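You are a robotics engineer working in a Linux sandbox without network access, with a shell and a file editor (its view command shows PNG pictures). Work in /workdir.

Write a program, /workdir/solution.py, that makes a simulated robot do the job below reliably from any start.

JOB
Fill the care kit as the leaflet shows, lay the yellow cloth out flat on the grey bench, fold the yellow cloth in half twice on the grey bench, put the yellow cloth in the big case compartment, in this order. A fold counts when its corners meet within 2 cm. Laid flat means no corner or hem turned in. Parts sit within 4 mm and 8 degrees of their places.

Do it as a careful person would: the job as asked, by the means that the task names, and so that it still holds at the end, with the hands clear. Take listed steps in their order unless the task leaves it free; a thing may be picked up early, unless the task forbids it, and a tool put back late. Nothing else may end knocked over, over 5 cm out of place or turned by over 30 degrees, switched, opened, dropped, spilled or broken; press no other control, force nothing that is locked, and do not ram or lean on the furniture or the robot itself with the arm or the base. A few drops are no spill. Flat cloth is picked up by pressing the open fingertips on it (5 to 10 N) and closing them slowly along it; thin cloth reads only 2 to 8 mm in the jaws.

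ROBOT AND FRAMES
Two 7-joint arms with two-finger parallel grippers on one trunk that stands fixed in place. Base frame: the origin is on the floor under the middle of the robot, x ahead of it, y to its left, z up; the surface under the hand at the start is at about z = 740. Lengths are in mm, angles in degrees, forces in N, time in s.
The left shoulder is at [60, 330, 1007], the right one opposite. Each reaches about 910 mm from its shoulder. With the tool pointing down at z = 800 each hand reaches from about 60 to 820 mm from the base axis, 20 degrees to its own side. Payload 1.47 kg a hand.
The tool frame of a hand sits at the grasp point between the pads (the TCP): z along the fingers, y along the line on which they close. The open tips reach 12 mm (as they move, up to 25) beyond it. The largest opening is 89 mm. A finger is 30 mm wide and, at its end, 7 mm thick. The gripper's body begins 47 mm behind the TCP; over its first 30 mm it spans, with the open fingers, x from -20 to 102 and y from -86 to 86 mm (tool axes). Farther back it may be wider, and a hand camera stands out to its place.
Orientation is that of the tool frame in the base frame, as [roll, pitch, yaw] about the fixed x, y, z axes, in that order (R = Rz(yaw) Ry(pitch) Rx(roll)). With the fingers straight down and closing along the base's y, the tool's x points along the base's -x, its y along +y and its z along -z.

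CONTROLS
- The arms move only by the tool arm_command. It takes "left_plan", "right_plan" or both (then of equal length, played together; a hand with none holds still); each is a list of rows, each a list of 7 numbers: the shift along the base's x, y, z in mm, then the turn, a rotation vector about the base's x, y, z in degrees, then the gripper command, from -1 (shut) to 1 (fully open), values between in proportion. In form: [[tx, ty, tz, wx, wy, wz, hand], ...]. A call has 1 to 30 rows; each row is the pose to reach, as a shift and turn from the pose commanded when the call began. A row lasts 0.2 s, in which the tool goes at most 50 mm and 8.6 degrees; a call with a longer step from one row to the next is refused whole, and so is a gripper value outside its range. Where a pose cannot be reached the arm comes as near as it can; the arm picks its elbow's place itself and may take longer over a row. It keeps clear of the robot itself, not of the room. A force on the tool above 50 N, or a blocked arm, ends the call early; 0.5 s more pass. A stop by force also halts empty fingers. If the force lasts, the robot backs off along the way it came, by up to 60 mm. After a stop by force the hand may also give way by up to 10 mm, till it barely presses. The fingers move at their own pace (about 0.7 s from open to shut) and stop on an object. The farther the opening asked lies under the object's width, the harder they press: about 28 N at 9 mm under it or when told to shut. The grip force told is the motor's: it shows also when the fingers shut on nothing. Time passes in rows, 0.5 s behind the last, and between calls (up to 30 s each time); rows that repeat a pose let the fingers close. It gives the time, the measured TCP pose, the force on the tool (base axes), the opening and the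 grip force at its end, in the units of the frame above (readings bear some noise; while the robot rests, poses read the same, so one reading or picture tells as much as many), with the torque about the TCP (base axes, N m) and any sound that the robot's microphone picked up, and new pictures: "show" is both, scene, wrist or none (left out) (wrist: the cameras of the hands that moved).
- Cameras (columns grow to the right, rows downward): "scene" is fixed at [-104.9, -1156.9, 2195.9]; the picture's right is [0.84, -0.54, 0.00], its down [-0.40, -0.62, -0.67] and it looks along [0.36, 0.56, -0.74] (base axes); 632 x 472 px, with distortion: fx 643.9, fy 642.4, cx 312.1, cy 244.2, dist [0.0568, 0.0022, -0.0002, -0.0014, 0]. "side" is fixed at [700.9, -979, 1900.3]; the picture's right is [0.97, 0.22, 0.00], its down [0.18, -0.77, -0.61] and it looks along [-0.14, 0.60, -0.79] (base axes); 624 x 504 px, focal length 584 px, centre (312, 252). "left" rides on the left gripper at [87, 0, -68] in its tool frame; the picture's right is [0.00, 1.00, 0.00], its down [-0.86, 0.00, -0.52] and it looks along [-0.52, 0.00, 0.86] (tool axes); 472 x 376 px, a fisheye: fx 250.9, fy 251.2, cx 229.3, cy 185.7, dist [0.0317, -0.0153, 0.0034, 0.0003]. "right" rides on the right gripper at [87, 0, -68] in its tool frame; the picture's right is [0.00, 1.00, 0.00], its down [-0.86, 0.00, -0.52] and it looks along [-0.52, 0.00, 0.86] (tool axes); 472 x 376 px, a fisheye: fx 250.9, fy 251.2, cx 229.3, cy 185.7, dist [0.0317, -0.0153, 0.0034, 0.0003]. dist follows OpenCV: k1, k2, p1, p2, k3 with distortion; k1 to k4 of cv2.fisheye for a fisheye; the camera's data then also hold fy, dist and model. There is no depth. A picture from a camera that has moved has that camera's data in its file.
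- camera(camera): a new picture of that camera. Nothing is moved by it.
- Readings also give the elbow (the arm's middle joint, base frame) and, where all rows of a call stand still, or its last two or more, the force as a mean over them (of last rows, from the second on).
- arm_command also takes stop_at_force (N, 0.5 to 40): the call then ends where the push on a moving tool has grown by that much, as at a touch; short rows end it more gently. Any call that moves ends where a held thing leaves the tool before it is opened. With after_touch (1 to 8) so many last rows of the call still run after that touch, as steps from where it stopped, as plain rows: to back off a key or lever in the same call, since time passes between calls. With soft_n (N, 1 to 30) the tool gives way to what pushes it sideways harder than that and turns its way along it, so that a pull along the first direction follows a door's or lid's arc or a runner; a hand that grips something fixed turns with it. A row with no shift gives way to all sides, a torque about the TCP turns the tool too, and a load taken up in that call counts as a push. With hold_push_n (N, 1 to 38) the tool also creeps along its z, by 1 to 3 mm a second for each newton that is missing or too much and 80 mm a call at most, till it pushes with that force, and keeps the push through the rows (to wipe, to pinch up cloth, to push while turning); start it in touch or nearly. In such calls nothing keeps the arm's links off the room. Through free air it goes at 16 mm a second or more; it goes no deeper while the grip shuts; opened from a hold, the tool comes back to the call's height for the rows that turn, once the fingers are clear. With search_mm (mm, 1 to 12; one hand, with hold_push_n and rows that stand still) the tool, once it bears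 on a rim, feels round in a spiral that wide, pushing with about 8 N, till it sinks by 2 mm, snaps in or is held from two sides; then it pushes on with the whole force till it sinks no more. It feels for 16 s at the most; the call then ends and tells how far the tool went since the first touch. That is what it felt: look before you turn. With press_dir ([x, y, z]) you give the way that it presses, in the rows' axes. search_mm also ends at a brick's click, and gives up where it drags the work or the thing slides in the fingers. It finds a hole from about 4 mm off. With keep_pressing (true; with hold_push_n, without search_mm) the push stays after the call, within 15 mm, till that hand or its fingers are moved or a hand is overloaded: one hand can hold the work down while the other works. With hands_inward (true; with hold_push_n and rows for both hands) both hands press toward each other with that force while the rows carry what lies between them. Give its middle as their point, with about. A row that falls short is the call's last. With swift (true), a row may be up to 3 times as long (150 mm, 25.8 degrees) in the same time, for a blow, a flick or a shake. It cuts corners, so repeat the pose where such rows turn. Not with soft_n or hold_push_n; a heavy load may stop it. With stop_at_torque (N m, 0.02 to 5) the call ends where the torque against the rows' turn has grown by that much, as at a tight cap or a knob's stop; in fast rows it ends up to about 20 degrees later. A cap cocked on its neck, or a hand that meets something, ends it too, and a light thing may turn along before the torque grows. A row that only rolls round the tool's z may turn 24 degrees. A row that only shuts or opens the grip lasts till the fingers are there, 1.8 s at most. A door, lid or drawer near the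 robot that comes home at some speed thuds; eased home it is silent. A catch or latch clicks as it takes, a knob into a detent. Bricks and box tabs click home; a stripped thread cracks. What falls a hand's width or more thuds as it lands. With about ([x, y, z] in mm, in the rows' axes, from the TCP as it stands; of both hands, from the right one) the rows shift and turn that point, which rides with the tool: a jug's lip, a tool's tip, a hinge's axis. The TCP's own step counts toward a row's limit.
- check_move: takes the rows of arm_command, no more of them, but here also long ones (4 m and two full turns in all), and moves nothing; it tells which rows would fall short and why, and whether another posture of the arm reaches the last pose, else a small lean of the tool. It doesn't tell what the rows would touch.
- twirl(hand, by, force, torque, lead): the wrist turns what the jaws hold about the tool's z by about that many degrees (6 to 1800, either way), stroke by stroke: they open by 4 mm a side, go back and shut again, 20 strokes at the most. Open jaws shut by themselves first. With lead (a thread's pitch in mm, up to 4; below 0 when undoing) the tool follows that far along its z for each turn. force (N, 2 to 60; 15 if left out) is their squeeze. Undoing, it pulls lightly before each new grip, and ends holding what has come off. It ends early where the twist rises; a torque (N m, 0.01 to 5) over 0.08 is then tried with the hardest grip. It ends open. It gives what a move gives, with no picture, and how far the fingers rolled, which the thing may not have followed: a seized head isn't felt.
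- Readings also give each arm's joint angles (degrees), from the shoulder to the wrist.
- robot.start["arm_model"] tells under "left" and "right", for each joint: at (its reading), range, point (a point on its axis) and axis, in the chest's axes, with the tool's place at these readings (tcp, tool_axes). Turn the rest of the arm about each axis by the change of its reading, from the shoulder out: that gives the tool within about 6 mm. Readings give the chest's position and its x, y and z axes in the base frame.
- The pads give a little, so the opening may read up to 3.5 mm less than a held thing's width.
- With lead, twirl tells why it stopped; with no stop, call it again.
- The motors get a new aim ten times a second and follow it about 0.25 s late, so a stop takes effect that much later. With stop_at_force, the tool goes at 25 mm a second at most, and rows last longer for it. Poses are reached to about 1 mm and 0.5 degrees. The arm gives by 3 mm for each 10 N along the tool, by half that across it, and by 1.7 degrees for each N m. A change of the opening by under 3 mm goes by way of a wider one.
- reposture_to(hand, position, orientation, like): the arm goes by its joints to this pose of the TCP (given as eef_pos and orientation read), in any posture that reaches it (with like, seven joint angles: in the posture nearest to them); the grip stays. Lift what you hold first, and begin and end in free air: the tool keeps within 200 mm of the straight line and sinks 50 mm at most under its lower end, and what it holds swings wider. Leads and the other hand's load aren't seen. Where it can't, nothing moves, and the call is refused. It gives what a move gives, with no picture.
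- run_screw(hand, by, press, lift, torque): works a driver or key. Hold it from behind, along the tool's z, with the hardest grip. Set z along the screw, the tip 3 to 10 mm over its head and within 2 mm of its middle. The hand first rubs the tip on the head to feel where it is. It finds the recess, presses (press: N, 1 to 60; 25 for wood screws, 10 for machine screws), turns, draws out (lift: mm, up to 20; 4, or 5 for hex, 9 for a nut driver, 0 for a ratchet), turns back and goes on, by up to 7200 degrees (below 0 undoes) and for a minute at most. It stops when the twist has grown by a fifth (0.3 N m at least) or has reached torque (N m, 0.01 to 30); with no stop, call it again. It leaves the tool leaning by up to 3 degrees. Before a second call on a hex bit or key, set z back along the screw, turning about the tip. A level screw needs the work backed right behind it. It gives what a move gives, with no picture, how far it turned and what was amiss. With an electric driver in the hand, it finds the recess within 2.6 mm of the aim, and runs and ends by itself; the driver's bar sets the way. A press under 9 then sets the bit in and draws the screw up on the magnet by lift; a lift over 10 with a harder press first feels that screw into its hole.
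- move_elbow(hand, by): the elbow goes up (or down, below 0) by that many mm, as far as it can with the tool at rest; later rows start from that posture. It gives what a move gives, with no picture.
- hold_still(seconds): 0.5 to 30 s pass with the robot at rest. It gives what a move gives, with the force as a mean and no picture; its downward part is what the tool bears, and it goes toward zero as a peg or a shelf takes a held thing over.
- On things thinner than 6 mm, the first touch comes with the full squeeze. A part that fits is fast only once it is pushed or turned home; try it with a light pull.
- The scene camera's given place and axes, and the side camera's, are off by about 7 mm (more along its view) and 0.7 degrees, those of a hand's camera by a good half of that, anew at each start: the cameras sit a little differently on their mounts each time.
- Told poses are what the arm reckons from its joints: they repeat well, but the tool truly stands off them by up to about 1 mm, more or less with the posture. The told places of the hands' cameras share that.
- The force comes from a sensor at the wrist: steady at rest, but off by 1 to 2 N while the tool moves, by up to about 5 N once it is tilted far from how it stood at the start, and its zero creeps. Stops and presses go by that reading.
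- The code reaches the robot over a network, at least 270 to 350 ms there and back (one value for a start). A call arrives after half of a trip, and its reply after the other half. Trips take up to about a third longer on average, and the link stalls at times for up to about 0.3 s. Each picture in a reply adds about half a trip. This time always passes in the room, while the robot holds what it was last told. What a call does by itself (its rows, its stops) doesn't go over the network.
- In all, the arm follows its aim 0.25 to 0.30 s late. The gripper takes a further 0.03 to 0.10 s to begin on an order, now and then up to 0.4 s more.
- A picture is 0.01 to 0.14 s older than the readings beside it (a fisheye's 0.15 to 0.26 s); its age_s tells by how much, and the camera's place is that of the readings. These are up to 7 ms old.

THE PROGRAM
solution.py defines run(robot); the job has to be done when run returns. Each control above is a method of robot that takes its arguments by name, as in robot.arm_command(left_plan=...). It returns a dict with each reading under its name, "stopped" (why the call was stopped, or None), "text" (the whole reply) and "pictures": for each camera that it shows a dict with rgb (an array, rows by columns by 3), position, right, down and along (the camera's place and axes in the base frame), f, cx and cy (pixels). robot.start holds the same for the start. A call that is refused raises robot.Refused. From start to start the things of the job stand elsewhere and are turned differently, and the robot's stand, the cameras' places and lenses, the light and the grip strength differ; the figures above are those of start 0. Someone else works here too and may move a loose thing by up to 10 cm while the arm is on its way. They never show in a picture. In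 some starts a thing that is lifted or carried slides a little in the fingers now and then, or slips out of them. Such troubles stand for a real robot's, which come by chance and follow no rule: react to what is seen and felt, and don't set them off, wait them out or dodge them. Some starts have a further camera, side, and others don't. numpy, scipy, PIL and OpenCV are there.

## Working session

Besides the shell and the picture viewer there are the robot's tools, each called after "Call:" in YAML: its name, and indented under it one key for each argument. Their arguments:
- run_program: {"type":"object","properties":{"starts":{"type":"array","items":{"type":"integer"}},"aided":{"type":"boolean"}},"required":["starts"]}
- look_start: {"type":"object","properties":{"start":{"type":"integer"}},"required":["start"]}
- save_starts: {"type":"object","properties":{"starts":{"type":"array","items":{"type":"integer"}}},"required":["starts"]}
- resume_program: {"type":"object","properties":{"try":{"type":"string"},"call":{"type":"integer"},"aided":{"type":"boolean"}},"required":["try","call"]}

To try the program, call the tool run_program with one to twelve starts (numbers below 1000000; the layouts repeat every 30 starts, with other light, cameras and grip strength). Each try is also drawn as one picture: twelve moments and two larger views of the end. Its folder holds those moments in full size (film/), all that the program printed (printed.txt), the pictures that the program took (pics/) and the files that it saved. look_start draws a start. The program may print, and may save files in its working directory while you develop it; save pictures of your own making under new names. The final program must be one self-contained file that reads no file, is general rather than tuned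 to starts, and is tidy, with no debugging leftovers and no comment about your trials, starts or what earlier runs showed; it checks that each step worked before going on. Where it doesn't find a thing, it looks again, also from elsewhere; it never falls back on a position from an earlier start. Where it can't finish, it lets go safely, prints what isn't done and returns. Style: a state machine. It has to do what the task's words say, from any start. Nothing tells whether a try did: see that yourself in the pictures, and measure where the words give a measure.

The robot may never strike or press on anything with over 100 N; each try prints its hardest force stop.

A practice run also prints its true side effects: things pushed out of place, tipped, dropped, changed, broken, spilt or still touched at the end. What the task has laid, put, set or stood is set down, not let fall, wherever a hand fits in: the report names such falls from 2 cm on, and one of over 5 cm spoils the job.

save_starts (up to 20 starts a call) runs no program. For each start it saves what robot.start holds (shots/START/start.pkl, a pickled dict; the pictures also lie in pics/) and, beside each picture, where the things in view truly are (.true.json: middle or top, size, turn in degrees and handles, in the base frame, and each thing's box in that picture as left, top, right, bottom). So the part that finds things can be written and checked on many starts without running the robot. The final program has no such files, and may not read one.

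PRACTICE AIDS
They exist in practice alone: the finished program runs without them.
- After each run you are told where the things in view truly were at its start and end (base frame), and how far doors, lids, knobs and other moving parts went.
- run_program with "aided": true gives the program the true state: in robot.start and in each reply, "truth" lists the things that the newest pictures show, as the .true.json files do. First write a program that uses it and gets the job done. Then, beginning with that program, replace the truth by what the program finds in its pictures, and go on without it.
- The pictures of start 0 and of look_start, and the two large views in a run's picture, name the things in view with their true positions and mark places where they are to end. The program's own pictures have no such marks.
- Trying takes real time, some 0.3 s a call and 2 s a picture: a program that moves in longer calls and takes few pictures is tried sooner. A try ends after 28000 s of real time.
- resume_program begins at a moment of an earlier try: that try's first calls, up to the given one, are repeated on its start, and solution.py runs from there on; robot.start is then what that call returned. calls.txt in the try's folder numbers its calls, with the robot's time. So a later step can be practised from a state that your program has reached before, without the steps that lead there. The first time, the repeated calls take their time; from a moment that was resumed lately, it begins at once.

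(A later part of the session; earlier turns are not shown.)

```bash
cd /workdir; cat src/f_cloth.py src/g_worker.py src/z_run.py
```

```text
# --------------------------------------------------------------------- cloth

SIDE = 312.0
TURNED_IN, TURNED_UP = 12.0, 6.0


def cross(a, b):
    return a[..., 0] * b[..., 1] - a[..., 1] * b[..., 0]


def left_of(direction):
    return vec(-direction[1], direction[0])


def fit_line(points):
    """A point on the line that fits these points best, and its direction, from the first toward the last."""
    x, y, *middle = cv2.fitLine(np.float32(points), cv2.DIST_HUBER, 0.8, 0.01, 0.01).ravel()
    return vec(middle), vec(x, y) * np.sign(vec(x, y) @ (points[-1] - points[0]) + 1e-9)


def meeting(one, other):
    """Where two lines meet."""
    return one[0] + one[1] * cross(other[0] - one[0], other[1]) / (cross(one[1], other[1]) + 1e-9)


@dataclass(eq=False)
class Tip:
    """A pointed place of the cloth's outline: the directions in which the outline runs back and on from it, how far
    it runs straight those ways, how far along the outline it lies, and its score for being like a bare corner."""
    place: np.ndarray
    sides: np.ndarray
    runs: np.ndarray
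    along: int
    score: float

    @property
    def merit(self):
        return 1 / (1 + np.exp(-self.score))

    @property
    def outward(self):
        return -unit(self.sides.sum(0))

    def pinch_place(self, hem):
        """Where fingers take this tip, and the direction of the pleat that they raise there. One ply buckles
        readily only along its weave, so the pleat runs along a side; a narrow tip has more plies and is straddled."""
        along, other = self.sides[hem], self.sides[1 - hem]
        if along @ other > 0.4:
            return self.place[:2] - 24 * self.outward, -self.outward
        return self.place[:2] + (31 * other + 16 * along) / abs(cross(along, other)), along


class Outline:
    """The cloth's outline in one view, cast on a level: points 1 mm apart that run anticlockwise."""

    def __init__(self, view, z, region):
        self.view, self.eye, self.z, self.area = view, view.pose().place, z, 0.0
        yellow = cv2.resize(view.share_of("yellow", 25) * view.clear, None, fx=3, fy=3, interpolation=cv2.INTER_CUBIC)
        yellow = cv2.morphologyEx(np.uint8(yellow > 0.5), cv2.MORPH_OPEN, np.ones((4, 4), np.uint8))
        for contour in cv2.findContours(yellow, cv2.RETR_EXTERNAL, cv2.CHAIN_APPROX_NONE)[0]:
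            points = view.on_level((contour[:, 0] - 1) / 3, z)[:, :2]
            area = cv2.contourArea(np.float32(points), True)
            if abs(area) > max(self.area, 4000) and region(points.mean(0)):
                self.area, self.points = abs(area), points[::int(np.sign(area))]
        if self.area:
            points = ndimage.gaussian_filter1d(self.points, 2, axis=0, mode="wrap")
            along = vec(0, np.cumsum(norm(np.diff(points, axis=0))))
            self.points = np.c_[tuple(np.interp(np.arange(along[-1]), along, column) for column in points.T)]
            margin = cv2.erode(view.clear, np.ones((7, 7)), borderValue=0)
            self.seen = sample(margin, view.project(np.insert(self.points, 2, z, axis=1))) > 0.99

    def shading(self, place, sides):
        """How unevenly the cloth is lit in the angle between two sides, as it is where it is creased."""
        pixels = self.view.project(np.insert(place + np.mgrid[5:26:2, 5:26:2].reshape(2, -1).T @ sides, 2, self.z, axis=1))
        light = sample(self.view.hsv, pixels)[:, 2]
        return np.clip(light.std() / light.mean(), 0.01, 0.3)

    def tips(self):
        """The outline's pointed places, scored by their angle, their sharpness and their smoothness."""
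        back, ahead = (np.roll(self.points, -15 * way, 0) - np.roll(self.points, -3 * way, 0) for way in (-1, 1))
        angles = np.degrees(np.arctan2(cross(ahead, back), np.sum(ahead * back, -1))) % 360
        angles += 4 * norm(np.roll(self.points, 3, 0) - np.roll(self.points, -3, 0))
        found = []
        for k in np.flatnonzero((angles == ndimage.minimum_filter1d(angles, 25, mode="wrap")) & (angles < 175)):
            steps = [(k + way * np.arange(4, 70)) % len(self.points) for way in (-1, 1)]
            lines = [fit_line(self.points[side[:17]]) for side in steps]
            place, sides = meeting(*lines), np.array([direction for _, direction in lines])
            angle = angle_between(*sides)
            blunt = norm(self.points - place).min() * np.tan(np.radians(angle / 2))
            if blunt < 14 and angle > 25 and self.seen[np.hstack(steps)[np.r_[:10, 66:76]]].all():
                runs = [np.argmax(vec(abs(cross(self.points[side] - point, direction)) > 1.2 + np.arange(66) / 20, 1))
                        for side, (point, direction) in zip(steps, lines)]
                score = np.interp(angle, [60, 80, 90, 170], [0.7, 0, 0, -7]) - 0.55 * blunt - np.log(2.5 * self.shading(place, sides))
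                found.append(Tip(place, sides, vec(runs), k, score))
        return found


class Cloth:
    """The cloth as two views show it."""

    def __init__(self, one, other):
        self.z, self.cover = one.z, min(one.area, other.area) / SIDE ** 2
        self.points = np.vstack([outline.points[outline.seen] for outline in (one, other)])
        self.middle = np.vstack([one.points, other.points]).mean(0)
        self.girth, self.whole = len(one.points), min(one.seen.mean(), other.seen.mean()) > 0.93
        self.fit_sides()
        self.tips = sorted(self.matched_tips(one, other), key=lambda tip: -tip.merit)
        self.heights = np.array([max((tip.place[2] - self.z for tip in self.tips if norm(tip.place[:2] - corner) < 25), default=0)
                                 for corner in self.corners])

    def matched_tips(self, one, other):
        """The tips that both views show. Their parallax gives their height; a raised one is seldom a corner."""
        others, base = other.tips(), other.eye[:2] - one.eye[:2]
        for tip in one.tips():
            for twin in others:
                shift = tip.place - twin.place
                parallax = shift @ unit(base)
                if abs(cross(unit(base), shift)) < 7 and -7 < parallax < 45 and tip.outward @ twin.outward > 0.8:
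                    share = max(parallax, 0) / (norm(base) + parallax)
                    place = vec(tip.place, self.z) + share * (one.eye - vec(tip.place, self.z))
                    score = (tip.score + twin.score) / 2 - 0.24 * np.clip(parallax, -1, 8)
                    yield Tip(place, unit(tip.sides + twin.sides), tip.runs + twin.runs, tip.along, score)
                    break

    def fit_sides(self):
        """Fits four straight sides to the outline. They give corners (anticlockwise) and lengths; clips tell how far
        the outline stays short of each corner, and ragged how far it strays from the sides elsewhere."""
        self.corners = np.float64(cv2.boxPoints(cv2.minAreaRect(np.float32(self.points))))
        for reach in (25, 10, 5):
            sides, lines = np.roll(self.corners, -1, 0) - self.corners, []
            for corner, side in zip(self.corners, sides):
                along = (self.points - corner) @ side / (side @ side)
                close = (abs(cross(unit(side), self.points - corner)) < reach) & (abs(along - 0.5) < 0.46)
                lines.append(fit_line(self.points[close]) if close.sum() > 40 else (corner, unit(side)))
            self.corners = np.array([meeting(lines[k - 1], lines[k]) for k in range(4)])
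        self.lengths = norm(np.roll(self.corners, -1, 0) - self.corners)
        apart = norm(self.points[:, None] - self.corners)
        self.clips = apart.min(0)
        elsewhere = self.points[(apart > 1.5 * self.clips + 8).all(1)]
        self.ragged = np.min([abs(cross(direction, elsewhere - point)) for point, direction in lines], 0).max(initial=0)

    def frame(self, direction):
        """The middle of the four corners, the axis between two sides that runs nearest to a direction,
        and the cloth's length along that axis and across it."""
        halves = (self.corners + np.roll(self.corners, -1, 0)) / 2
        axes = halves - np.roll(halves, 2, 0)
        k = np.argmax(unit(axes) @ direction)
        return self.corners.mean(0), unit(axes[k]), norm(axes[k]), norm(axes[k - 1])

    def long_way(self, direction):
        """The direction of the longest side, the way round that is nearer to the given one."""
        side = unit(np.roll(self.corners, -1, 0) - self.corners)[np.argmax(self.lengths)]
        return side * np.sign(side @ direction)

    def strays_from(self, outline):
        """How far another outline runs from this one."""
        if not outline.area or not outline.seen.any():
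            return np.inf
        return np.median(norm(outline.points[outline.seen][::5, None] - self.points).min(1))

    def is_taut(self, slack=11):
        """Whether the four sides have their full length and stand square."""
        askew = np.ptp(norm(self.corners[:2] - self.corners[2:]))
        return self.lengths.min() > SIDE - slack and askew < 9 + slack and self.cover > 0.88 and self.clips.max() < 60

    def lies_flat(self):
        return self.is_taut() and self.ragged < 6.5 and self.clips.max() < TURNED_IN

    def worst_corner(self):
        """The corner that is most turned in or up: where it belongs, the direction out of it, and how far short it is."""
        k = np.argmax(np.maximum(self.clips / TURNED_IN, self.heights / TURNED_UP))
        return self.corners[k], unit(self.corners[k] - self.corners.mean(0)), self.clips[k]

    def measures(self, length, width, unseen=0.0):
        """Whether the outline is that of a neat fold of this size, of which so much may hang out of sight."""
        over = np.sort(self.lengths) - [width, width, length, length]
        return -16 - unseen < over.min() and over.max() < 12 and max(self.ragged, self.clips.max() - 4) < 13 + unseen / 5

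    def is_spread(self):
        """Whether the outline is that of the whole square, short only by what wrinkles take up."""
        diagonals = norm(self.corners[:2] - self.corners[2:])
        return self.cover > 0.74 and 245 < self.lengths.min() and self.lengths.max() < SIDE + 20 and np.ptp(diagonals) < 70

    def outermost(self):
        """The points of the outline that lie farthest out toward the four corners."""
        return self.points[np.argmax(self.points @ (self.corners - self.corners.mean(0)).T, 0)]

    def hems(self):
        """Pairs of tips that may be the ends of one hem, for the left and the right hand: what each is worth,
        and whether the cloth lies on the robot's side of the hem."""
        for left, right in permutations(self.tips[:6], 2):
            span, way = (left.place - right.place)[:2], wrap(left.along - right.along, self.girth)
            if 80 < norm(span) < SIDE + 25 and unit(span)[1] > -0.1:
                likely = np.interp(abs(way), [70, 110, 290, 335, 365], [0.1, 1, 1, 0.6, 0.1]) * np.interp(norm(span), [316, 326], [1, 0.1])
                yield left.merit * right.merit * likely * (0.7 + 0.3 * unit(span)[1]), left, right, way > 0


def bench_end(view, start, outward):
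    """How far the bench goes on from a place along a direction; None if the view shows no edge there."""
    points = start + np.arange(400.0)[:, None, None] * outward + np.c_[-90:91:6] * left_of(outward)
    pixels = view.project(np.insert(points, 2, BENCH_Z, axis=2))
    bare = sample(cv2.erode(view.clear * (view.share_of("yellow") < 0.1), np.ones((13, 13))), pixels) > 0.99
    change = norm(ndimage.gaussian_filter1d(sample(view.rgb, pixels), 2, axis=0, order=1))
    steps = np.ma.median(np.ma.array(change, mask=~bare), axis=1).filled(0) * (bare.sum(1) > 6)
    peaks = np.flatnonzero((steps == ndimage.maximum_filter1d(steps, 11)) & (steps > 11))
    return next((k - 3.0 for k in peaks if 5 < k < 395), None)


# -------------------------------------------------------------------- worker

def eye(target, yaw, height, slant):
    """The tool pose from which a hand's camera sees a target from that height, slanting along the yaw."""
    axes = down(yaw, toward(yaw) * (slant - 31))
    camera = vec(target) + vec(-toward(yaw) * height * np.tan(np.radians(slant - 8)), height)
    return Pose(camera - axes @ [87, 0, -68], axes)


def behind_tips(tips, opening=0.0):
    """The tool's pose that brings the fingertips to a pose."""
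    return tips @ Pose([0, 0, -tip_reach(opening)])


PARKED = {"left": Pose([400, 330, 1050], down(270)), "right": Pose([400, -400, 1050], down(90))}


class Worker:
    """What the robot knows of the bench, and the ways of looking and moving that all states share."""

    def __init__(self, robot):
        self.arms = Arms(robot)
        self.cameras = {hand: Camera() for hand in HANDS}
        self.case = self.board = self.leaflet = None
        self.furniture = Ground()
        self.loose = {}
        self.seated = []
        self.move = self.in_hand = self.carry_on = self.seat_in_case = None
        self.missed = False
        self.random = np.random.default_rng(0)

    def standing(self):
        """The parts that are not in a hand, with their poses."""
        return {**self.loose, **{part: self.case @ part.seat() for part in self.seated}}

    def room(self, hand="right", without=None):
        ground = self.furniture
        for part, pose in self.standing().items():
            if part is not without:
                ground = ground.with_points(pose(part.shell))
        return Room(ground, self.arms.model[hand])

    def view(self, hand):
        picture = self.arms.call("camera", camera=hand)["pictures"][hand]
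        return View(picture, self.cameras[hand], self.arms.pose(hand), self.arms.opening(hand))

    def look(self, hand, poses):
        """Views from those of the poses that the arm reaches."""
        views, room = [], self.room(hand)
        for pose in poses:
            if room.reaches(pose):
                self.travel(hand, pose, room)
                views.append(self.view(hand))
        return views

    def travel(self, hand, goal, room=None):
        """Goes to a pose, rising on the way as far as the hand and its load need to clear everything."""
        arms, ground = self.arms, (room or self.room(hand)).wide
        points = np.vstack(hand_points(arms.opening(hand), arms.asked[hand]))
        if self.in_hand and self.in_hand[0] == hand:
            points = np.vstack([points, self.in_hand[1](self.move.part.rims)])
        first = arms.present_pose(hand)
        change = arms.wound_pose(hand, *goal, first) - first
        count = int(max(norm(change[:3]) / 30, (abs(change[3]) + norm(change[4:])) / 7.5)) + 2
        poses = [Pose(pose[:3], down(pose[3], pose[4:])) for pose in np.linspace(first, first + change, count)]
        lack = np.array([14 - ground.clearance(pose(points)).min() for pose in poses])
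        lifts = np.max(lack - 25 * np.maximum(abs(np.arange(count) - np.c_[:count]) - 1, 0), 1, initial=0)
        arms.go(**{hand: [pose.raised(lift) for pose, lift in zip(poses, lifts)][int(lifts[0] == 0):] + [goal]}, wait=2)

    def feel_along(self, hand, goal, force=4.0, step=2.5):
        """Goes slowly to a pose, or till the hand meets something; returns how far it then is from it."""
        self.arms.move(**{hand: [goal]}, step=step, stop_at_force=force)
        return norm(self.arms.place(hand) - goal.place)

    def press(self, hands, force, opening, shifts=None, spin=0.0, pace=6.0):
        """Presses the fingertips down, and meanwhile brings them to an opening, shifts and spins them."""
        arms, plans = self.arms, {}
        shifts = shifts or {hand: np.zeros(2) for hand in hands}
        count = int(np.clip(max(max(norm(shifts[hand]) / pace, abs(opening - arms.asked[hand]) / 8) for hand in hands) + abs(spin) / 7, 2, 25))
        for hand in hands:
            first, plans[hand + "_plan"] = arms.asked[hand], []
            for f in np.clip(np.arange(-3, count + 2) / count, 0, 1):
                arms.asked[hand] = first + f * (opening - first)
                plans[hand + "_plan"].append([*map(float, vec(f * shifts[hand], 0, 0, 0, f * spin)), arms.grip_value(hand)])
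        arms.call("arm_command", hold_push_n=force, **plans)

    def back_off(self, hand, by):
        self.arms.go(**{hand: [self.arms.pose(hand) @ Pose([0, 0, -by])]}, step=20)

    def rise(self, hand, by):
        self.arms.go(**{hand: [self.arms.pose(hand).raised(by)]}, step=20)


# ------------------------------------------------------------ the state machine

def run(robot):
    job = ClothStates(robot)
    state, visits, troubles = job.get_ready, Counter(), Counter()
    while state and visits[state.__name__] < 40 and max(troubles.values(), default=0) < 8:
        visits[state.__name__] += 1
        try:
            state = state()
        except (Trouble, ValueError, cv2.error) as trouble:
            print(f"{state.__name__}: {trouble}")
            troubles[str(trouble)] += 1
            state = job.recover
    job.finish()
```

```bash
cd /workdir; sed -n 1,300p src/i_cloth.py
```

```text
# ------------------------------------------------------ ways of handling cloth

SIDE_OF = {"left": 1, "right": -1}
AHEAD, LEFTWARD = vec(1, 0), vec(0, 1)
PINCH = 40.0


def overhead(x, y):
    return eye((x, y - 45, BENCH_Z), 270, 430, 20)


def abreast(middle, half, across, yaws, lean=(0.0, 0.0)):
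    """The poses of two shut hands whose fingertips lie to both sides of a middle, on a line with that bearing."""
    return {hand: behind_tips(Pose(vec(middle) + vec(toward(across), 0) * half * side, down(yaws[hand], lean)))
            for hand, side in SIDE_OF.items()}


def wheeled(poses, middle, yaws):
    """The way on which two shut hands come abreast round a new middle and to these yaws, keeping their distance."""
    left, right = (poses[hand]([0, 0, tip_reach(0)]) for hand in HANDS)
    before = {hand: yaw_and_lean(poses[hand].axes)[0] for hand in HANDS}
    across = bearing(left - right)
    return [abreast((left + right) / 2 * (1 - f) + f * vec(middle), norm(left - right) / 2, across + f * wrap(90 - across),
                    {hand: before[hand] + f * wrap(yaws[hand] - before[hand]) for hand in HANDS}) for f in np.linspace(0, 1, 5)]


def legs(way):
    return {hand: [poses[hand] for poses in way] for hand in way[0]}


class ClothWorker(KitStates):
    """The ways of seeing, pressing, pinching and carrying the cloth that its states share."""

    def __init__(self, robot):
        super().__init__(robot)
        self.cloth = self.rooms = self.front = self.brink = self.zone = self.plan = self.goal = self.open_end = None
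        self.folds, self.sights, self.tried = 0, [], []
        self.was_flat = self.stowed = False
        self.relays = self.sweeps = self.scrapes = 0

    def outline(self, view, z):
        on_bench = lambda place: self.front - 80 < place[0] < self.front + 850 and self.brink - 1350 < place[1] < self.brink + 80
        view.hide(self.leaflet(Leaflet.CORNERS))
        self.hide_parts(view, self.case)
        return Outline(view, z, on_bench)

    def see_cloth(self, place):
        """Measures the cloth from two places over it; None if it is not near that place."""
        self.arms.asked["left"], cloth, z = FULLY_OPEN, None, BENCH_Z + (2, 4, 7)[self.folds]
        for _ in range(3):
            y = place[1]
            x = next((x for x in np.arange(max(place[0] + 60, 450), 430, -20) if self.reaches("left", overhead(x, y))), 450)
            poses = sorted([overhead(x, y), overhead(x - 150, y)], key=lambda pose: norm(pose.place - self.arms.place("left")))
            outlines = [self.outline(view, z) for view in self.look("left", poses)]
            if len(outlines) < 2 or not all(outline.area for outline in outlines):
                break
            cloth = Cloth(*outlines)
            if norm(cloth.middle - place) < (90 if cloth.whole else 15):
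                break
            place = cloth.middle
        for hand in HANDS:
            self.arms.settle(hand)
        return cloth

    def reaches(self, hand, pose):
        return 22 < self.arms.model[hand].twist(*pose) < 338 and self.rooms[hand].reaches(pose)

    def fits(self, hand, tips, opening):
        """Whether a hand can come down with its fingertips to that pose."""
        room, pose = self.rooms[hand], behind_tips(tips, opening)
        clear = room.snug.clearance(pose(hand_points(opening)[1])).min() > 8
        return clear and self.reaches(hand, pose) and self.reaches(hand, pose.raised(80))

    def ways_onto(self, hand, place, direction, opening, turns=(0, 180, -12, 12, 168, 192)):
        """The fingertip poses, the best first, in which a hand can stand astride a line through that place."""
        spots = [Pose(vec(place, BENCH_Z), down(bearing(direction) + more)) for more in turns]
        return [spot for spot in spots if self.fits(hand, spot, opening)]

    def way_in(self, spots, opening):
        """How two hands come over their spots: they turn their wrists while they are far apart."""
        x, y, _ = np.mean([spot.place for spot in spots.values()], 0)
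        wide = {hand: Pose([min(x, 520), y + 175 * SIDE_OF[hand], BENCH_Z + 170], spots[hand].axes) for hand in HANDS}
        return wide, {hand: behind_tips(spots[hand], opening).raised(80) for hand in HANDS}

    def fit_together(self, spots, opening):
        wide, over = self.way_in(spots, opening)
        way = [[Pose(wide[hand].place * (1 - f) + over[hand].place * f, over[hand].axes) for hand in HANDS] for f in (0.5, 0.75, 1)]
        return (all(self.reaches(hand, wide[hand]) for hand in HANDS) and
                all(gap_between(left, opening, right, opening) > 12 for left, right in way))

    def can_go(self, way):
        """Whether two shut hands can go a way together without meeting or winding a wrist right round."""
        for hand, poses in legs(way).items():
            twists = [self.arms.model[hand].twist(*pose) for pose in poses]
            if abs(np.diff(twists)).max() > 180 or not all(self.reaches(hand, pose) for pose in poses):
                return False
        return all(gap_between(poses["left"], 0, poses["right"], 0) > 8 for poses in way)

    def come_down(self, spots, opening, check=False):
        """Sets the fingertips of one hand or both just over their spots. With check, it first makes sure
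        from close by that the cloth lies as it was seen."""
        arms = self.arms
        for hand in spots:
            arms.asked[hand] = opening
        if len(spots) == 2:
            wide, over = self.way_in(spots, opening)
            arms.go(**{hand: [(wide[hand].place, None), wide[hand], over[hand]] for hand in HANDS})
        else:
            for hand, spot in spots.items():
                self.travel(hand, behind_tips(spot, opening).raised(80))
        if check:
            view = self.view("left")
            view.hide(arms.pose("right")(np.vstack(hand_points(opening))))
            if self.cloth.strays_from(self.outline(view, self.cloth.z)) > 5:
                raise Trouble("the cloth is no longer where it was seen")
        arms.go(**{hand: [behind_tips(spot, opening).raised(25)] for hand, spot in spots.items()})
        arms.go(**{hand: [behind_tips(spot, opening).raised(3)] for hand, spot in spots.items()}, step=11)

    def lift(self, hands, by):
        self.arms.move(**{hand: [self.arms.pose(hand).raised(by)] for hand in hands}, step=12)

    def holds_cloth(self, hand):
        return self.arms.asked[hand] == 0 and self.arms.opening(hand) > 0.9

    def pinch(self, spots, force, check=False):
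        """Picks the cloth up at these spots."""
        self.come_down(spots, PINCH, check)
        self.press(spots, force, 0)
        self.lift(spots, 22)
        empty = [hand for hand in spots if not self.holds_cloth(hand)]
        if empty:
            self.tried += [spots[hand].place[:2] for hand in empty]
            self.arms.go(**{hand: [self.arms.pose(hand).raised(-14)] for hand in spots}, step=12)
            self.unpinch(list(spots))
            raise Trouble(f"the {empty[0]} hand did not get hold of the cloth")

    def unpinch(self, hands, shift=(0.0, 0.0)):
        """Opens the fingers on the bench, which spreads what they held."""
        self.press(hands, 4, 50, {hand: vec(shift) for hand in hands})
        self.lift(hands, 40)

    def slide(self, place, yaw, opening, shift, spin):
        """Pushes the folded cloth along under the left hand's fingertips."""
        self.come_down({"left": Pose(vec(place, self.cloth.z - 3), down(yaw))}, opening, check=True)
        self.press(["left"], 4, opening, {"left": shift}, spin, pace=15)
        self.lift(["left"], 45)

    def lead(self, *stations, **options):
        """Takes the left hand's shut fingertips through stations: a place and a lean toward the right."""
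        self.arms.go(left=[behind_tips(Pose(station[:3], down(180, -LEFTWARD * station[3]))) for station in stations], **options)

    def move_upper_finger(self, openings):
        """Takes the leaning left hand through these openings while its lower fingertip stays where it is."""
        arms, tool, first, rows = self.arms, self.arms.tool("left"), self.arms.opening("left"), []
        for arms.asked["left"] in openings:
            wider, longer = arms.asked["left"] - first, tip_reach(arms.asked["left"]) - tip_reach(first)
            rows.append([*map(float, tool @ [0, np.sign(tool[2, 1]) * wider / 2, -longer]), 0, 0, 0, arms.grip_value("left")])
        arms.call("arm_command", left_plan=rows)

    def let_slip(self, *shifts):
        """Opens the leaning left hand and draws it out from under the cloth's end."""
        self.arms.set_fingers({"left": self.arms.opening("left") + 7})
        self.move_upper_finger([*np.linspace(self.arms.asked["left"], 36, 5)[1:], 36])
        self.arms.go(left=[(self.arms.place("left") + shift, None) for shift in shifts], step=10)

    def scoop(self, x):
        """Takes the end of the cloth that hangs over the bench's left edge between the fingers; returns the
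        fingertips' station."""
        arms, tool = self.arms, down(180, -LEFTWARD * 55)

        def lower_tip_at(out, up):
            return behind_tips(Pose(vec(x, self.brink + out, BENCH_Z + up) + tool[:, 1] * np.sign(tool[2, 1]) * 40, tool), 80)

        arms.asked["left"] = 80.0
        arms.go(left=[lower_tip_at(64, 130)])
        arms.settle("left")
        arms.go(left=[lower_tip_at(64, -20)])
        for out in (5.5, 8.5, 11.5):
            arms.go(left=[lower_tip_at(60, -43), lower_tip_at(out + 12, -43)], step=14)
            if not arms.move(left=[lower_tip_at(out, -43), lower_tip_at(out, 0)], step=5, stop_at_force=8):
                break
        else:
            raise Trouble("the lower finger does not get past the bench's edge")
        self.move_upper_finger([70, 60, 50, 40, 30, 20, 10, 0, 0, 0, 0])
        if not self.holds_cloth("left"):
            raise Trouble("the fingers did not close on the cloth's end")
        return vec(arms.pose("left")([0, 0, tip_reach(0)]), 55)

    def clear_case(self):
        """Takes the right hand out of the way of a left hand that comes over the case."""
        self.arms.go(right=[(vec(self.arms.place("right")[:2], 1000), None), (vec(330, self.case.place[1] - 310, 1000), None)])

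    def clear_bench(self):
        """Takes the left hand out of the way of a right hand that works over the case and beside it."""
        self.travel("left", Pose(vec(400, self.zone[1] + 320, 1000), down(200)))

    def rest_right_hand(self, y=40):
        place = self.arms.place("right")
        rest = vec(400, self.board.place[1] + y, 1000)
        if norm(place - rest) > 10:
            self.arms.go(right=[(vec(place[0], place[1] - 60, max(place[2], BENCH_Z + 150)), None), (rest, None)])


# ----------------------------------------------------------- states: the cloth

class ClothStates(ClothWorker):
    """Each state does one step and returns the next state; judge_cloth checks what came of it."""

    def measure_bench(self):
        """Learns from the case how the left camera sits, finds the bench's front and left edges,
        and chooses where the cloth is to be laid out."""
        self.arms.asked["left"] = FULLY_OPEN
        self.clear_case()
        self.rooms = {hand: self.room(hand) for hand in HANDS}
        sights = [eye(self.case([0, y, 0]), yaw, height, slant) for y, yaw, height, slant in
                  ((20, 270, 230, 45), (60, 230, 300, 40), (60, 255, 200, 52), (110, 250, 280, 50), (150, 225, 220, 55))]
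        views = self.look("left", [sight for sight in sights if self.reaches("left", sight)][:3])
        for view in views:
            self.hide_parts(view, self.case)
        if not views or fit_to_edges(Case(), self.case, views, near(self.case, 0.5, 0.05), (10, 5, 3, 2), remount=True)[1] < 0.5:
            raise Trouble("the left camera does not see the case")
        place = vec(420, self.case.place[1] + 690)
        for _ in range(3):
            view, = self.look("left", [overhead(*place)])
            to_front, to_brink = bench_end(view, place + [30, -50], -AHEAD), bench_end(view, place - [0, 100], LEFTWARD)
            if to_front and to_brink and 200 < to_brink < 280:
                self.front, self.brink = place[0] + 30 - to_front, place[1] - 100 + to_brink
                self.zone = self.choose_zone()
                return self.find_cloth
            place[1] += to_brink - 240 if to_brink else 150
        raise Trouble("the bench's edges are not in sight")

    def choose_zone(self):
        """The place for the middle of the laid cloth: beside the board, with its corners in reach of both hands."""
        for y, x in product(self.board.place[1] + [420, 400, 380], np.arange(np.clip(self.front + 246, 466, 526), self.front + 165, -8)):
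            if self.fits("right", Pose([x + 154, y - 145, BENCH_Z], down(135)), 50):
                break
        return vec(x, y)

    def find_cloth(self):
        for y in (self.zone[1] + 130, self.brink - 150, self.zone[1] - 200, self.zone[1] - 450):
            self.rest_right_hand(min(40, y - self.board.place[1] - 330))
            self.cloth = self.see_cloth(vec(520, y))
            if self.cloth:
                return self.choose_step
        raise Trouble("the cloth is not in sight")

    def judge_cloth(self):
        """Looks at the cloth where the last step should have left it."""
        self.rest_right_hand()
        self.cloth = self.see_cloth(self.goal)
        return self.choose_step if self.cloth else self.find_cloth

    def choose_step(self):
        """Goes on if the cloth's outline shows that the steps so far have worked, else back to laying it out."""
        cloth = self.cloth
        unseen = 25 * (cloth.points[:, 1].max() > self.brink - 5)
        if cloth.middle[1] < self.board.place[1] + 230:
            return self.check_case if self.folds == 2 else self.retrieve_cloth
        if self.folds == 2 and cloth.measures(SIDE / 2, SIDE / 2, unseen):
            return self.turn_packet
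        if self.folds and cloth.measures(SIDE, SIDE / 2, unseen):
            self.folds = 1
            return self.slide_strip
        self.folds, self.was_flat = 0, cloth.lies_flat()
        return self.choose_flattening

    def choose_flattening(self):
        """Sees to the corners of a cloth that lies nearly flat, smooths it while that helps, or lays it out anew."""
        cloth = self.cloth
        turned_in, turned_up = cloth.clips.max() > TURNED_IN, cloth.heights.max() > TURNED_UP
        if cloth.is_taut(20) and self.sweeps < max(turned_in, 2 * turned_up):
            return self.sweep_corner
        if cloth.is_taut(20) and turned_in and self.scrapes < 5:
            return self.scrape_corner
        if self.was_flat or (cloth.is_taut() and self.relays > 5):
            return self.fold_once
        self.sights.append(cloth)
        gains = len(self.sights) < 3 or cloth.cover > self.sights[-3].cover + 0.02 or (len(self.sights) < 5 and cloth.cover > 0.93)
        if cloth.is_spread() and gains and sum(sight.is_taut() for sight in self.sights) < 2:
            return self.smooth_cloth
        self.relays += cloth.is_taut()
        return self.choose_corners

    def choose_corners(self):
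        """Picks the two tips that are most like the ends of one hem, and a way to get both in hand."""
        doubt = {tip: self.random.uniform(0.9, 1) * 0.7 ** sum(norm(place - tip.place[:2]) < 60 for place in self.tried)
                 for tip in self.cloth.tips}
        hems = sorted(((worth * doubt[a] * doubt[b], a, b, behind) for worth, a, b, behind in self.cloth.hems()), key=lambda hem: -hem[0])
        plans = [(0.004, None, self.gather_cloth)]
        for worth, left, right, behind in hems[:4]:
            plans.append((worth, self.plan_pair({"left": (left, int(not behind)), "right": (right, int(behind))}), self.lay_out))
            fetch = (self.plan_fetch(right, self.zone - [max(left.place[0] - 680, 0), 130]) or self.plan_fetch(left, self.zone + [40, 130]))
            plans.append((worth * (0.6 if self.cloth.cover < 0.65 else 0.2), fetch, self.fetch_corner))
        _, self.plan, state = max(plans[:1] + [plan for plan in plans if plan[1]], key=lambda plan: plan[0])
        return state

    def plan_pair(self, ends):
```

```bash
cd /workdir; sed -n 301,600p src/i_cloth.py
```

```text
        """Where both hands can pinch the ends of a hem, the way on which they then come abreast, their yaws there,
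        and the direction along x in which they lead the cloth."""
        for pair in product(*(self.ways_onto(hand, *tip.pinch_place(hem), PINCH) for hand, (tip, hem) in ends.items())):
            spots = dict(zip(HANDS, pair))
            yaws = {hand: yaw_and_lean(spots[hand].axes)[0] - bearing(tip.sides[hem]) - 90 * SIDE_OF[hand] for hand, (tip, hem) in ends.items()}
            way = wheeled({hand: behind_tips(spots[hand]).raised(70) for hand in HANDS}, vec(430, self.zone[1], BENCH_Z + 110), yaws)
            if self.fit_together(spots, PINCH) and self.can_go(way):
                return spots, way, yaws, 1 if ends["right"][1] else -1
        return None

    def plan_fetch(self, tip, aim):
        """Where the left hand can pinch a tip, and the shift that brings that to an aim."""
        shift = vec(max(aim[0], self.front + 50), aim[1]) - tip.place[:2]
        shift = unit(shift) * min(norm(shift), 330)
        for way in (way for hem in np.argsort(tip.runs) for way in self.ways_onto("left", *tip.pinch_place(hem), PINCH)):
            if norm(shift) > 60 and all(self.reaches("left", way.moved(vec(f * shift, 35, 0, 0, 0))) for f in (0.5, 1)):
                return way, shift, tip.outward
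        return None

    def gather_cloth(self):
        """With no corners to take, has some outer part of the cloth drawn out."""
        for direction in map(toward, self.random.uniform(0, 360, 20)):
            place = self.cloth.points[np.argmax(self.cloth.points @ direction)]
            self.plan = self.plan_fetch(Tip(place, -np.array([direction] * 2), np.zeros(1), 0, 0), self.zone + 150 * direction)
            if self.plan:
                return self.fetch_corner
        raise Trouble("no part of the cloth can be taken")

    def fetch_corner(self):
        """Draws a corner along the bench with the left hand, to where it can be taken for laying out."""
        spot, shift, outward = self.plan
        self.pinch({"left": spot}, 7)
        self.arms.go(left=[(vec(spot.place[:2] + shift, BENCH_Z + z), None) for z in (35, 29)], step=25)
        self.unpinch(["left"], 15 * outward)
        self.goal, self.sights, self.tried = self.cloth.middle + shift / 2, [], []
        return self.judge_cloth

    def lay_out(self):
        """Takes two corners, pulls the hem between them straight, lets the cloth hang below it and draws it out
        over the bench, with the same side up as before."""
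        arms, (spots, way, yaws, lead), (x, y) = self.arms, self.plan, self.zone
        self.tried += [spot.place[:2] for spot in spots.values()]
        self.pinch(spots, 7)
        arms.go(**legs(way), step=30, wait=1)
        arms.move(**legs([abreast(vec(430, y + 30, BENCH_Z + 110), 200, 90, yaws)]), step=5, stop_at_force=1.5)
        half = (arms.place("left")[1] - arms.place("right")[1]) / 2 - 3
        y, end = y + max(half - 140, 0), max(x + 95 * lead, 450 + 105 * lead, self.front + 95)
        lean = 35 * AHEAD * (lead < 0)
        for share in (1, 0.85, 0.7, 0.55):
            stations = [abreast(vec(end - lead * share * back, y, BENCH_Z + up), half, 90, yaws, lean * (back > 0))
                        for back, up in ((320, 315), (310, 285), (255, 240), (0, 32), (0, 4))]
            if all(self.rooms[hand].reaches(stations[0][hand]) for hand in HANDS):
                break
        arms.go(**legs([abreast(vec(400, y, BENCH_Z + 330), half, 90, yaws), stations[0]]), step=35, wait=3)
        arms.go(**legs(stations[1:4]), step=28, wait=1)
        arms.go(**legs(stations[4:]), step=7)
        self.unpinch(HANDS, 40 * lead * AHEAD)
        self.goal, self.sights, self.sweeps = vec(end - 95 * lead, y), [], 0
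        self.tried = [arms.place(hand)[:2] for hand in HANDS]
        return self.judge_cloth

    def smooth_cloth(self):
        """Strokes the two corners that lie most too close together out to where a flat cloth has them."""
        corners = self.cloth.outermost()
        middle = corners.mean(0)
        first = bearing(sum(toward(bearing(corner - middle) - 90 * k) for k, corner in enumerate(corners)))
        first += np.clip(wrap(45 - first, 90), -3, 3)
        outwards = np.array([toward(first + 90 * k) for k in range(4)])
        aims = middle + np.clip(self.zone - middle, -10, 10) + outwards * (SIDE + 6) / np.sqrt(2)
        lacks = {(a, b): (norm(aims[a] - aims[b]) - norm(corners[a] - corners[b])) * self.random.uniform(0.7, 1)
                 for a, b in permutations(range(4), 2) if unit(corners[a] - corners[b])[1] > 0.4}
        for pair in sorted(lacks, key=lacks.get, reverse=True):
            ways = [self.ways_onto(hand, corners[k] - 25 * outwards[k], -outwards[k], 24, (0, 180, -25, 25)) for hand, k in zip(HANDS, pair)]
            for spots in (dict(zip(HANDS, both)) for both in product(*ways)):
                if self.fit_together(spots, 50):
                    self.come_down(spots, 24)
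                    self.press(HANDS, 3, 50, {hand: aims[k] - corners[k] for hand, k in zip(HANDS, pair)})
                    self.lift(HANDS, 40)
                    self.goal = middle
                    return self.judge_cloth
        return self.choose_corners

    def sweep_corner(self):
        """Passes the fingertips outward just above a corner, which lays it down if it is turned up or over."""
        corner, outward, short = self.cloth.worst_corner()
        self.sweeps += 1
        ways = [(hand, way) for hand in HANDS for way in self.ways_onto(hand, corner + 20 * outward, left_of(outward), 0, (0, 180, 90, 270))]
        for hand, way in ways[:1]:
            if hand == "right":
                self.clear_bench()
            stations = [behind_tips(Pose(vec(corner - back * outward, BENCH_Z + up), way.axes))
                        for back, up in ((2 * short + 34, 16), (2 * short + 16, 3.5), (-22, 3.5), (-30, 45))]
            self.arms.asked[hand] = 0.0
            self.travel(hand, stations[0].raised(40))
            self.arms.go(**{hand: stations}, step=8)
        self.goal = self.cloth.middle
        return self.judge_cloth

    def scrape_corner(self):
        """Draws a corner that is turned under over the bench's left edge, which catches it and turns it out."""
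        corner, outward, short = self.cloth.worst_corner()
        self.scrapes += 1
        for spot in self.ways_onto("left", corner - (2 * short + 45) * outward, left_of(outward), PINCH, (0, 180, -20, 20, 160, 200)):
            axes = turn(UP * (90 - bearing(outward))) @ spot.axes
            way = [behind_tips(Pose([self.fold_x() + 90, self.brink + out, BENCH_Z + up], axes))
                   for out, up in ((-60, short + 75), (30, short + 60), (30, 6), (-70 - short, 6))]
            if all(self.reaches("left", pose) for pose in way):
                self.pinch({"left": spot}, 7)
                self.arms.go(left=[behind_tips(spot).raised(short + 75), *way[:2]], step=30)
                self.arms.go(left=way[2:], step=7)
                self.unpinch(["left"])
                self.goal, self.sights, self.tried = vec(self.zone[0], self.brink - 230), [], []
                return self.judge_cloth
        return self.choose_corners

    def fold_x(self):
        return max(self.front + 98, 350)

    def fold_once(self):
        """Lifts the cloth by its middle line, so that its halves hang together, and lays them down."""
        arms, (middle, across, length, _) = self.arms, self.cloth.frame(LEFTWARD)
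        yaws = {"left": 270, "right": 90}
        spots = {hand: Pose(vec(middle + side * across * (length / 2 - 18), BENCH_Z), down(yaws[hand] + bearing(across) - 90))
                 for hand, side in SIDE_OF.items()}
        if not all(self.fits(hand, spots[hand], PINCH) for hand in HANDS):
            return self.choose_corners
        self.pinch(spots, 5, check=True)
        x, y, top = self.fold_x() + 75, self.zone[1], BENCH_Z + 137
        arms.go(**{hand: [(vec(arms.place(hand)[:2], top + 45), None)] for hand in HANDS}, step=25)
        arms.go(**legs(wheeled({hand: arms.pose(hand) for hand in HANDS}, vec(x - 177, y, top + 20), yaws)), step=30, wait=3)
        stations = ((-177, top + 8, 0), (-162, top - 12, 0), (-50, BENCH_Z + 25, 20), (0, BENCH_Z + 5.5, 25))
        arms.go(**legs([abreast((x + ahead, y, z), length / 2 - 18, 90, yaws, -AHEAD * lean) for ahead, z, lean in stations]), step=18, wait=1)
        arms.set_fingers({hand: 16 for hand in HANDS})
        arms.go(**{hand: [arms.pose(hand) @ Pose([0, 0, -40])] for hand in HANDS}, step=12)
        self.goal, self.folds = vec(x - 75, y), 1
        return self.judge_cloth

    def slide_strip(self):
        """Slides the once folded cloth till one end hangs over the bench's left edge."""
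        middle, along, length, _ = self.cloth.frame(self.cloth.long_way(LEFTWARD))
        end, aim, askew = middle + along * (SIDE - length / 2), vec(self.fold_x(), self.brink + 29), wrap(90 - bearing(along))
        if (abs(aim - end) < [15, 8]).all() and abs(askew) < 4:
            return self.fold_again
        self.slide(end - 52 * along, 270 - askew, 80, aim - 52 * LEFTWARD - end + 52 * along, askew)
        self.goal = aim - [0, SIDE / 2]
        return self.judge_cloth

    def fold_again(self):
        """Takes the overhanging end and brings it over, in an arc, on to the other end."""
        middle, along, length, _ = self.cloth.frame(LEFTWARD)
        end, other_end = middle + along * (SIDE - length / 2), middle - along * length / 2
        first = self.scoop(end[0] - along[0] * (end[1] - self.brink) - 5)
        last = vec(other_end + along * (end[1] - first[1] + 20) - [10, 0], BENCH_Z + 12, -38)
        arc = np.radians(np.linspace(15, 180, 12))
        stations = first + np.outer((1 - np.cos(arc)) / 2, last - first) + np.outer(np.sin(arc), [0, 0, 115, 0])
        stations[:, 3] = np.interp(arc, [0, np.pi], [first[3], last[3]])
        self.lead(*stations[:6], step=22)
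        self.lead(*stations[6:], step=15, wait=1)
        self.let_slip([0, -35, 8], [0, -45, 60])
        self.goal, self.folds, self.open_end = other_end + along * SIDE / 4, 2, -along
        return self.judge_cloth

    def turn_packet(self):
        """Turns the twice folded cloth on the bench till the end with its four hems hangs over the edge."""
        middle, self.open_end, length, _ = self.cloth.frame(self.open_end)
        middle = middle + self.open_end * (SIDE / 2 - length) / 2
        aim, spin = vec(self.fold_x(), self.brink + 32 - SIDE / 4), wrap(-bearing(self.open_end)) + 90
        if (abs(aim - middle) < [20, 7]).all() and abs(spin) < 8:
            return self.carry_packet
        self.slide(middle, 270 - spin, 70, aim - middle, spin)
        self.goal, self.open_end = aim, LEFTWARD
        return self.judge_cloth

    def carry_packet(self):
        """Takes the folded cloth by its hems, lets it hang into the big compartment and lays it down there."""
        middle = self.cloth.frame(LEFTWARD)[0]
        if not self.refit_case(self.view_case(90)):
            self.zone = None
            return self.find_case
        self.clear_case()
        aside = min(18, 450 - middle[0])
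        x, y, z, lean = self.scoop(middle[0] + aside)
        self.lead((x, y - 14, z + 60, lean), (x, y - 64, z + 160, lean), step=20, wait=2)
        stations = [vec(self.case([aside, y, z]), lean) for y, z, lean in
                    ((240, 148, 55), (-10, 143, 55), (-24, 115, 55), (-12, 90, 55), (81, 18, 42), (107, -4, 32), (109, -12, 28))]
        self.lead(*stations[:2], step=35, wait=4)
        self.lead(*stations[2:], step=12, wait=1)
        self.let_slip([0, 22, 22], [0, 35, 80])
        return self.check_case

    def check_case(self):
        """Looks whether the cloth lies folded in the big compartment."""
        self.clear_bench()
        self.arms.asked["right"] = FULLY_OPEN
        views = self.look("right", [eye(self.case([x, 63, -20]), 150, 270, 20) for x in (-50, 40)])
        outlines = [self.outline(view, BENCH_Z + 24) for view in views]
        if len(outlines) < 2 or not all(outline.area for outline in outlines):
            return self.find_cloth
        self.cloth = Cloth(*outlines)
        spread = self.case.own(np.insert(self.cloth.points, 2, 0, axis=1))[:, :2] - Case.COMPARTMENT
        self.stowed = abs(spread).max() < 110 and self.cloth.measures(SIDE / 2, SIDE / 2, 15)
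        return None if self.stowed else self.retrieve_cloth

    def retrieve_cloth(self):
        """Brings a cloth that lies badly in the case, or on the board, back to the free bench."""
        middle, ground = self.cloth.middle, self.rooms["right"].ground
        around = ground.widened(34)
        self.clear_bench()
        for share, point, yaw in product((0, 0.35, 0.7), self.cloth.points[::150], (180, 135, 90)):
            place = vec(middle + share * (point - middle), 0)
            spot = Pose(place + UP * (4 - ground.clearance(place)), down(yaw))
            if around.clearance(spot.place) > 2 and self.fits("right", spot, PINCH):
                self.pinch({"right": spot}, 7)
                self.folds, self.sights, self.goal = 0, [], self.zone - [0, 60]
                self.arms.go(right=[(vec(place[:2], BENCH_Z + 300), None), (vec(450, self.zone[1] + 20, BENCH_Z + 260), None),
                                    (vec(450, self.zone[1] + 50, BENCH_Z + 32), None)], step=25)
                self.unpinch(["right"])
                return self.judge_cloth
        raise Trouble("the cloth cannot be taken from where it lies")

    def recover(self):
        """Lays down what is still held, brings the hands clear and looks anew."""
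        if self.zone is None:
            return self.recover_kit()
        arms = self.arms
        if arms.place("left")[2] < BENCH_Z + 60 and arms.place("left")[1] > self.brink - 20 and arms.tool("left")[1, 2] < -0.5:
            arms.set_fingers({"left": 80})
            arms.move(left=[(arms.place("left") + away, None) for away in ([0, 0, -20], [0, 70, -20], [0, 70, 100])], step=20)
        holding = [hand for hand in HANDS if self.holds_cloth(hand)]
        if holding:
            places = {hand: vec(arms.place(hand)[:2], max(arms.place(hand)[2], BENCH_Z + 220)) for hand in holding}
            arms.move(**{hand: [(places[hand], None)] for hand in holding}, step=25)
            if len(holding) == 1:
                arms.settle(*holding)
            shift = self.zone + [50, 0] - np.mean(list(places.values()), 0)[:2]
            arms.go(**{hand: [Pose(vec(places[hand][:2] + share * shift, z), down(arms.present_pose(hand)[3]))
                              for share, z in ((0.8, BENCH_Z + 200), (1, BENCH_Z + 30))] for hand in holding}, step=25)
            self.unpinch(holding)
        arms.move(**{hand: [(vec(arms.place(hand)[:2], max(arms.place(hand)[2], BENCH_Z + 140)), None)] for hand in HANDS})
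        return self.find_cloth

    def finish(self):
        """Lets go safely of whatever is still held, and tells what is left undone."""
        if not self.stowed:
            with suppress(Trouble):
                self.recover()
        steps = {f"seating the {part.name}": part in self.seated for part in PARTS}
        steps.update({"laying the cloth out flat": self.was_flat, "folding the cloth twice": self.folds == 2,
                      "putting the cloth in the big compartment": self.stowed})
        undone = [step for step, done in steps.items() if not done]
        print("Not done: " + ", ".join(undone) + "." if undone else "The job is done.")
```

```bash
cd /workdir; cat dev/mock3.py; ./mk clothonly; export OMP_NUM_THREADS=1; time python3 dev/mock3.py 0 2 8 2>&1 | tail -60 | cut -c1-200
```

```text
"""Kinematic stand-in for the cloth states"""
exec(open('/workdir/dev/mock2.py').read().split('for i in map')[0].replace('or 2 * JOB[0].move.part.radius', 'or 2.0'))
SHAPE = [None]
def fake(poly, eye):
    o = Outline.__new__(Outline); poly = np.array(poly, float)
    if cv2.contourArea(np.float32(poly), True) < 0: poly = poly[::-1]
    o.points = ndimage.gaussian_filter1d(np.vstack([np.linspace(a, b, int(norm(b - a)), endpoint=False) for a, b in zip(poly, np.roll(poly, -1, 0))]), 2, axis=0, mode='wrap')
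    o.seen = np.ones(len(o.points), bool); o.eye = eye; o.z = 742; o.shading = lambda *a: 0.03; o.area = cv2.contourArea(np.float32(poly)); return o
ClothWorker.outline = lambda s, v, z: fake(SHAPE[0], v.hand_pose([87, 0, -68]))
rect = lambda m, a, b: [vec(m) + vec(x * a, y * b) / 2 for x, y in ((-1, -1), (1, -1), (1, 1), (-1, 1))]
def hook(name, shape):
    f = getattr(ClothStates, name)
    def g(s):
        r = f(s); SHAPE[0] = shape(s); return r
    g.__name__ = name; setattr(ClothStates, name, g)
def fetched(s):
    P = np.array(SHAPE[0]); k = np.argmin(norm(P - s.plan[0].place[:2])); p = s.arms.place('left')[:2]
    P[k] = p + 20 * unit(p - P.mean(0)); return P
hook('fetch_corner', fetched); hook('lay_out', lambda s: rect(s.zone, 300, 290)); hook('smooth_cloth', lambda s: rect(s.goal, 312, 312 if len(s.sights) > 1 else 295))
hook('fold_once', lambda s: rect(s.goal, 156, 312)); hook('slide_strip', lambda s: rect(s.goal, 156, 312)); hook('fold_again', lambda s: rect(s.goal, 156, 156)); hook('turn_packet', lambda s: rect(s.goal, 156, 156)); hook('carry_packet', lambda s: rect(s.case([0, 63, 0])[:2], 156, 156))
for arg in sys.argv[1:]:
    i, *d = map(int, arg.split(',')); d = vec(d or [0, 0])
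    LOG = open(f'/tmp/mock_log{i}.txt', 'w'); T = truth(i); b = T['big case compartment']['top']; C = level_pose(b[0] + d[0], b[1] - 63 + d[1], 782, 0)
    c = np.array(T['yellow cloth']['own_corners'], float)[:, :2] + d; n = unit(left_of(c[3] - c[2]))
    SHAPE[0] = [c[2], (c[2] + c[3]) / 2 + n * 70, c[3], (c[3] + c[0]) / 2 + [15, 25], c[0], c[0] + [-15, 20], c[0] + [-10, 45], c[0] + [10, 60], (c[0] + c[2]) / 2 + [30, 10]]
    Case.seek = lambda *a: (C, 1.0); L = Pose(*FOUND[i]['leaflet']) if i in FOUND and not d.any() else C @ Pose([320, 30, -42]); Leaflet.seek = lambda *a: (L, 1.0)
    Part.seek = lambda s, *a: (C @ s.seat(), 1.0)
    bench_end = lambda v, start, out: start[0] - C.place[0] + 153 if out[0] else C.place[1] + 845 - start[1]
    m = Mock(i); t = time.time(); _print = lambda *a: None; run(m); LOG.close()
    lines = open(f'/tmp/mock_log{i}.txt').read().split('\n')
    sys.stdout.write(f'{arg} {C.place[:2].round()} rows {m.rows} cpu {time.time()-t:.0f} ' + ' | '.join(l[6:90] if 'CRASH' not in l else '\n'.join(lines[k:k+24]) for k, l in enumerate(lines) if 'PRINT' in l) + ' ' + ' '.join(l[6:12] for l in lines if l.startswith(('STATE fe', 'STATE lay', 'STATE sm'))) + ' ' + ''.join(l[l.index('zone'):][:17] for l in lines if 'zone' in l)[:17] + '\n'); sys.stdout.flush()
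0 [ 343. -400.] rows 2200 cpu 3 Not done: seating the wax tin, seating the round sponge, seating the oil bottle, sea fetch_ lay_ou smooth smooth zonezone [466.  2
2 [ 493. -350.] rows 2656 cpu 4 Not done: seating the wax tin, seating the round sponge, seating the oil bottle, sea fetch_ fetch_ fetch_ fetch_ fetch_ lay_ou smooth smooth zonezone [526.  7
8 [ 443. -200.] rows 2858 cpu 4 Not done: seating the wax tin, seating the round sponge, seating the oil bottle, sea fetch_ fetch_ fetch_ fetch_ fetch_ fetch_ lay_ou smooth smooth zonezone [502. 22
real	0m11.740s
user	0m11.124s
sys	0m0.239s
```

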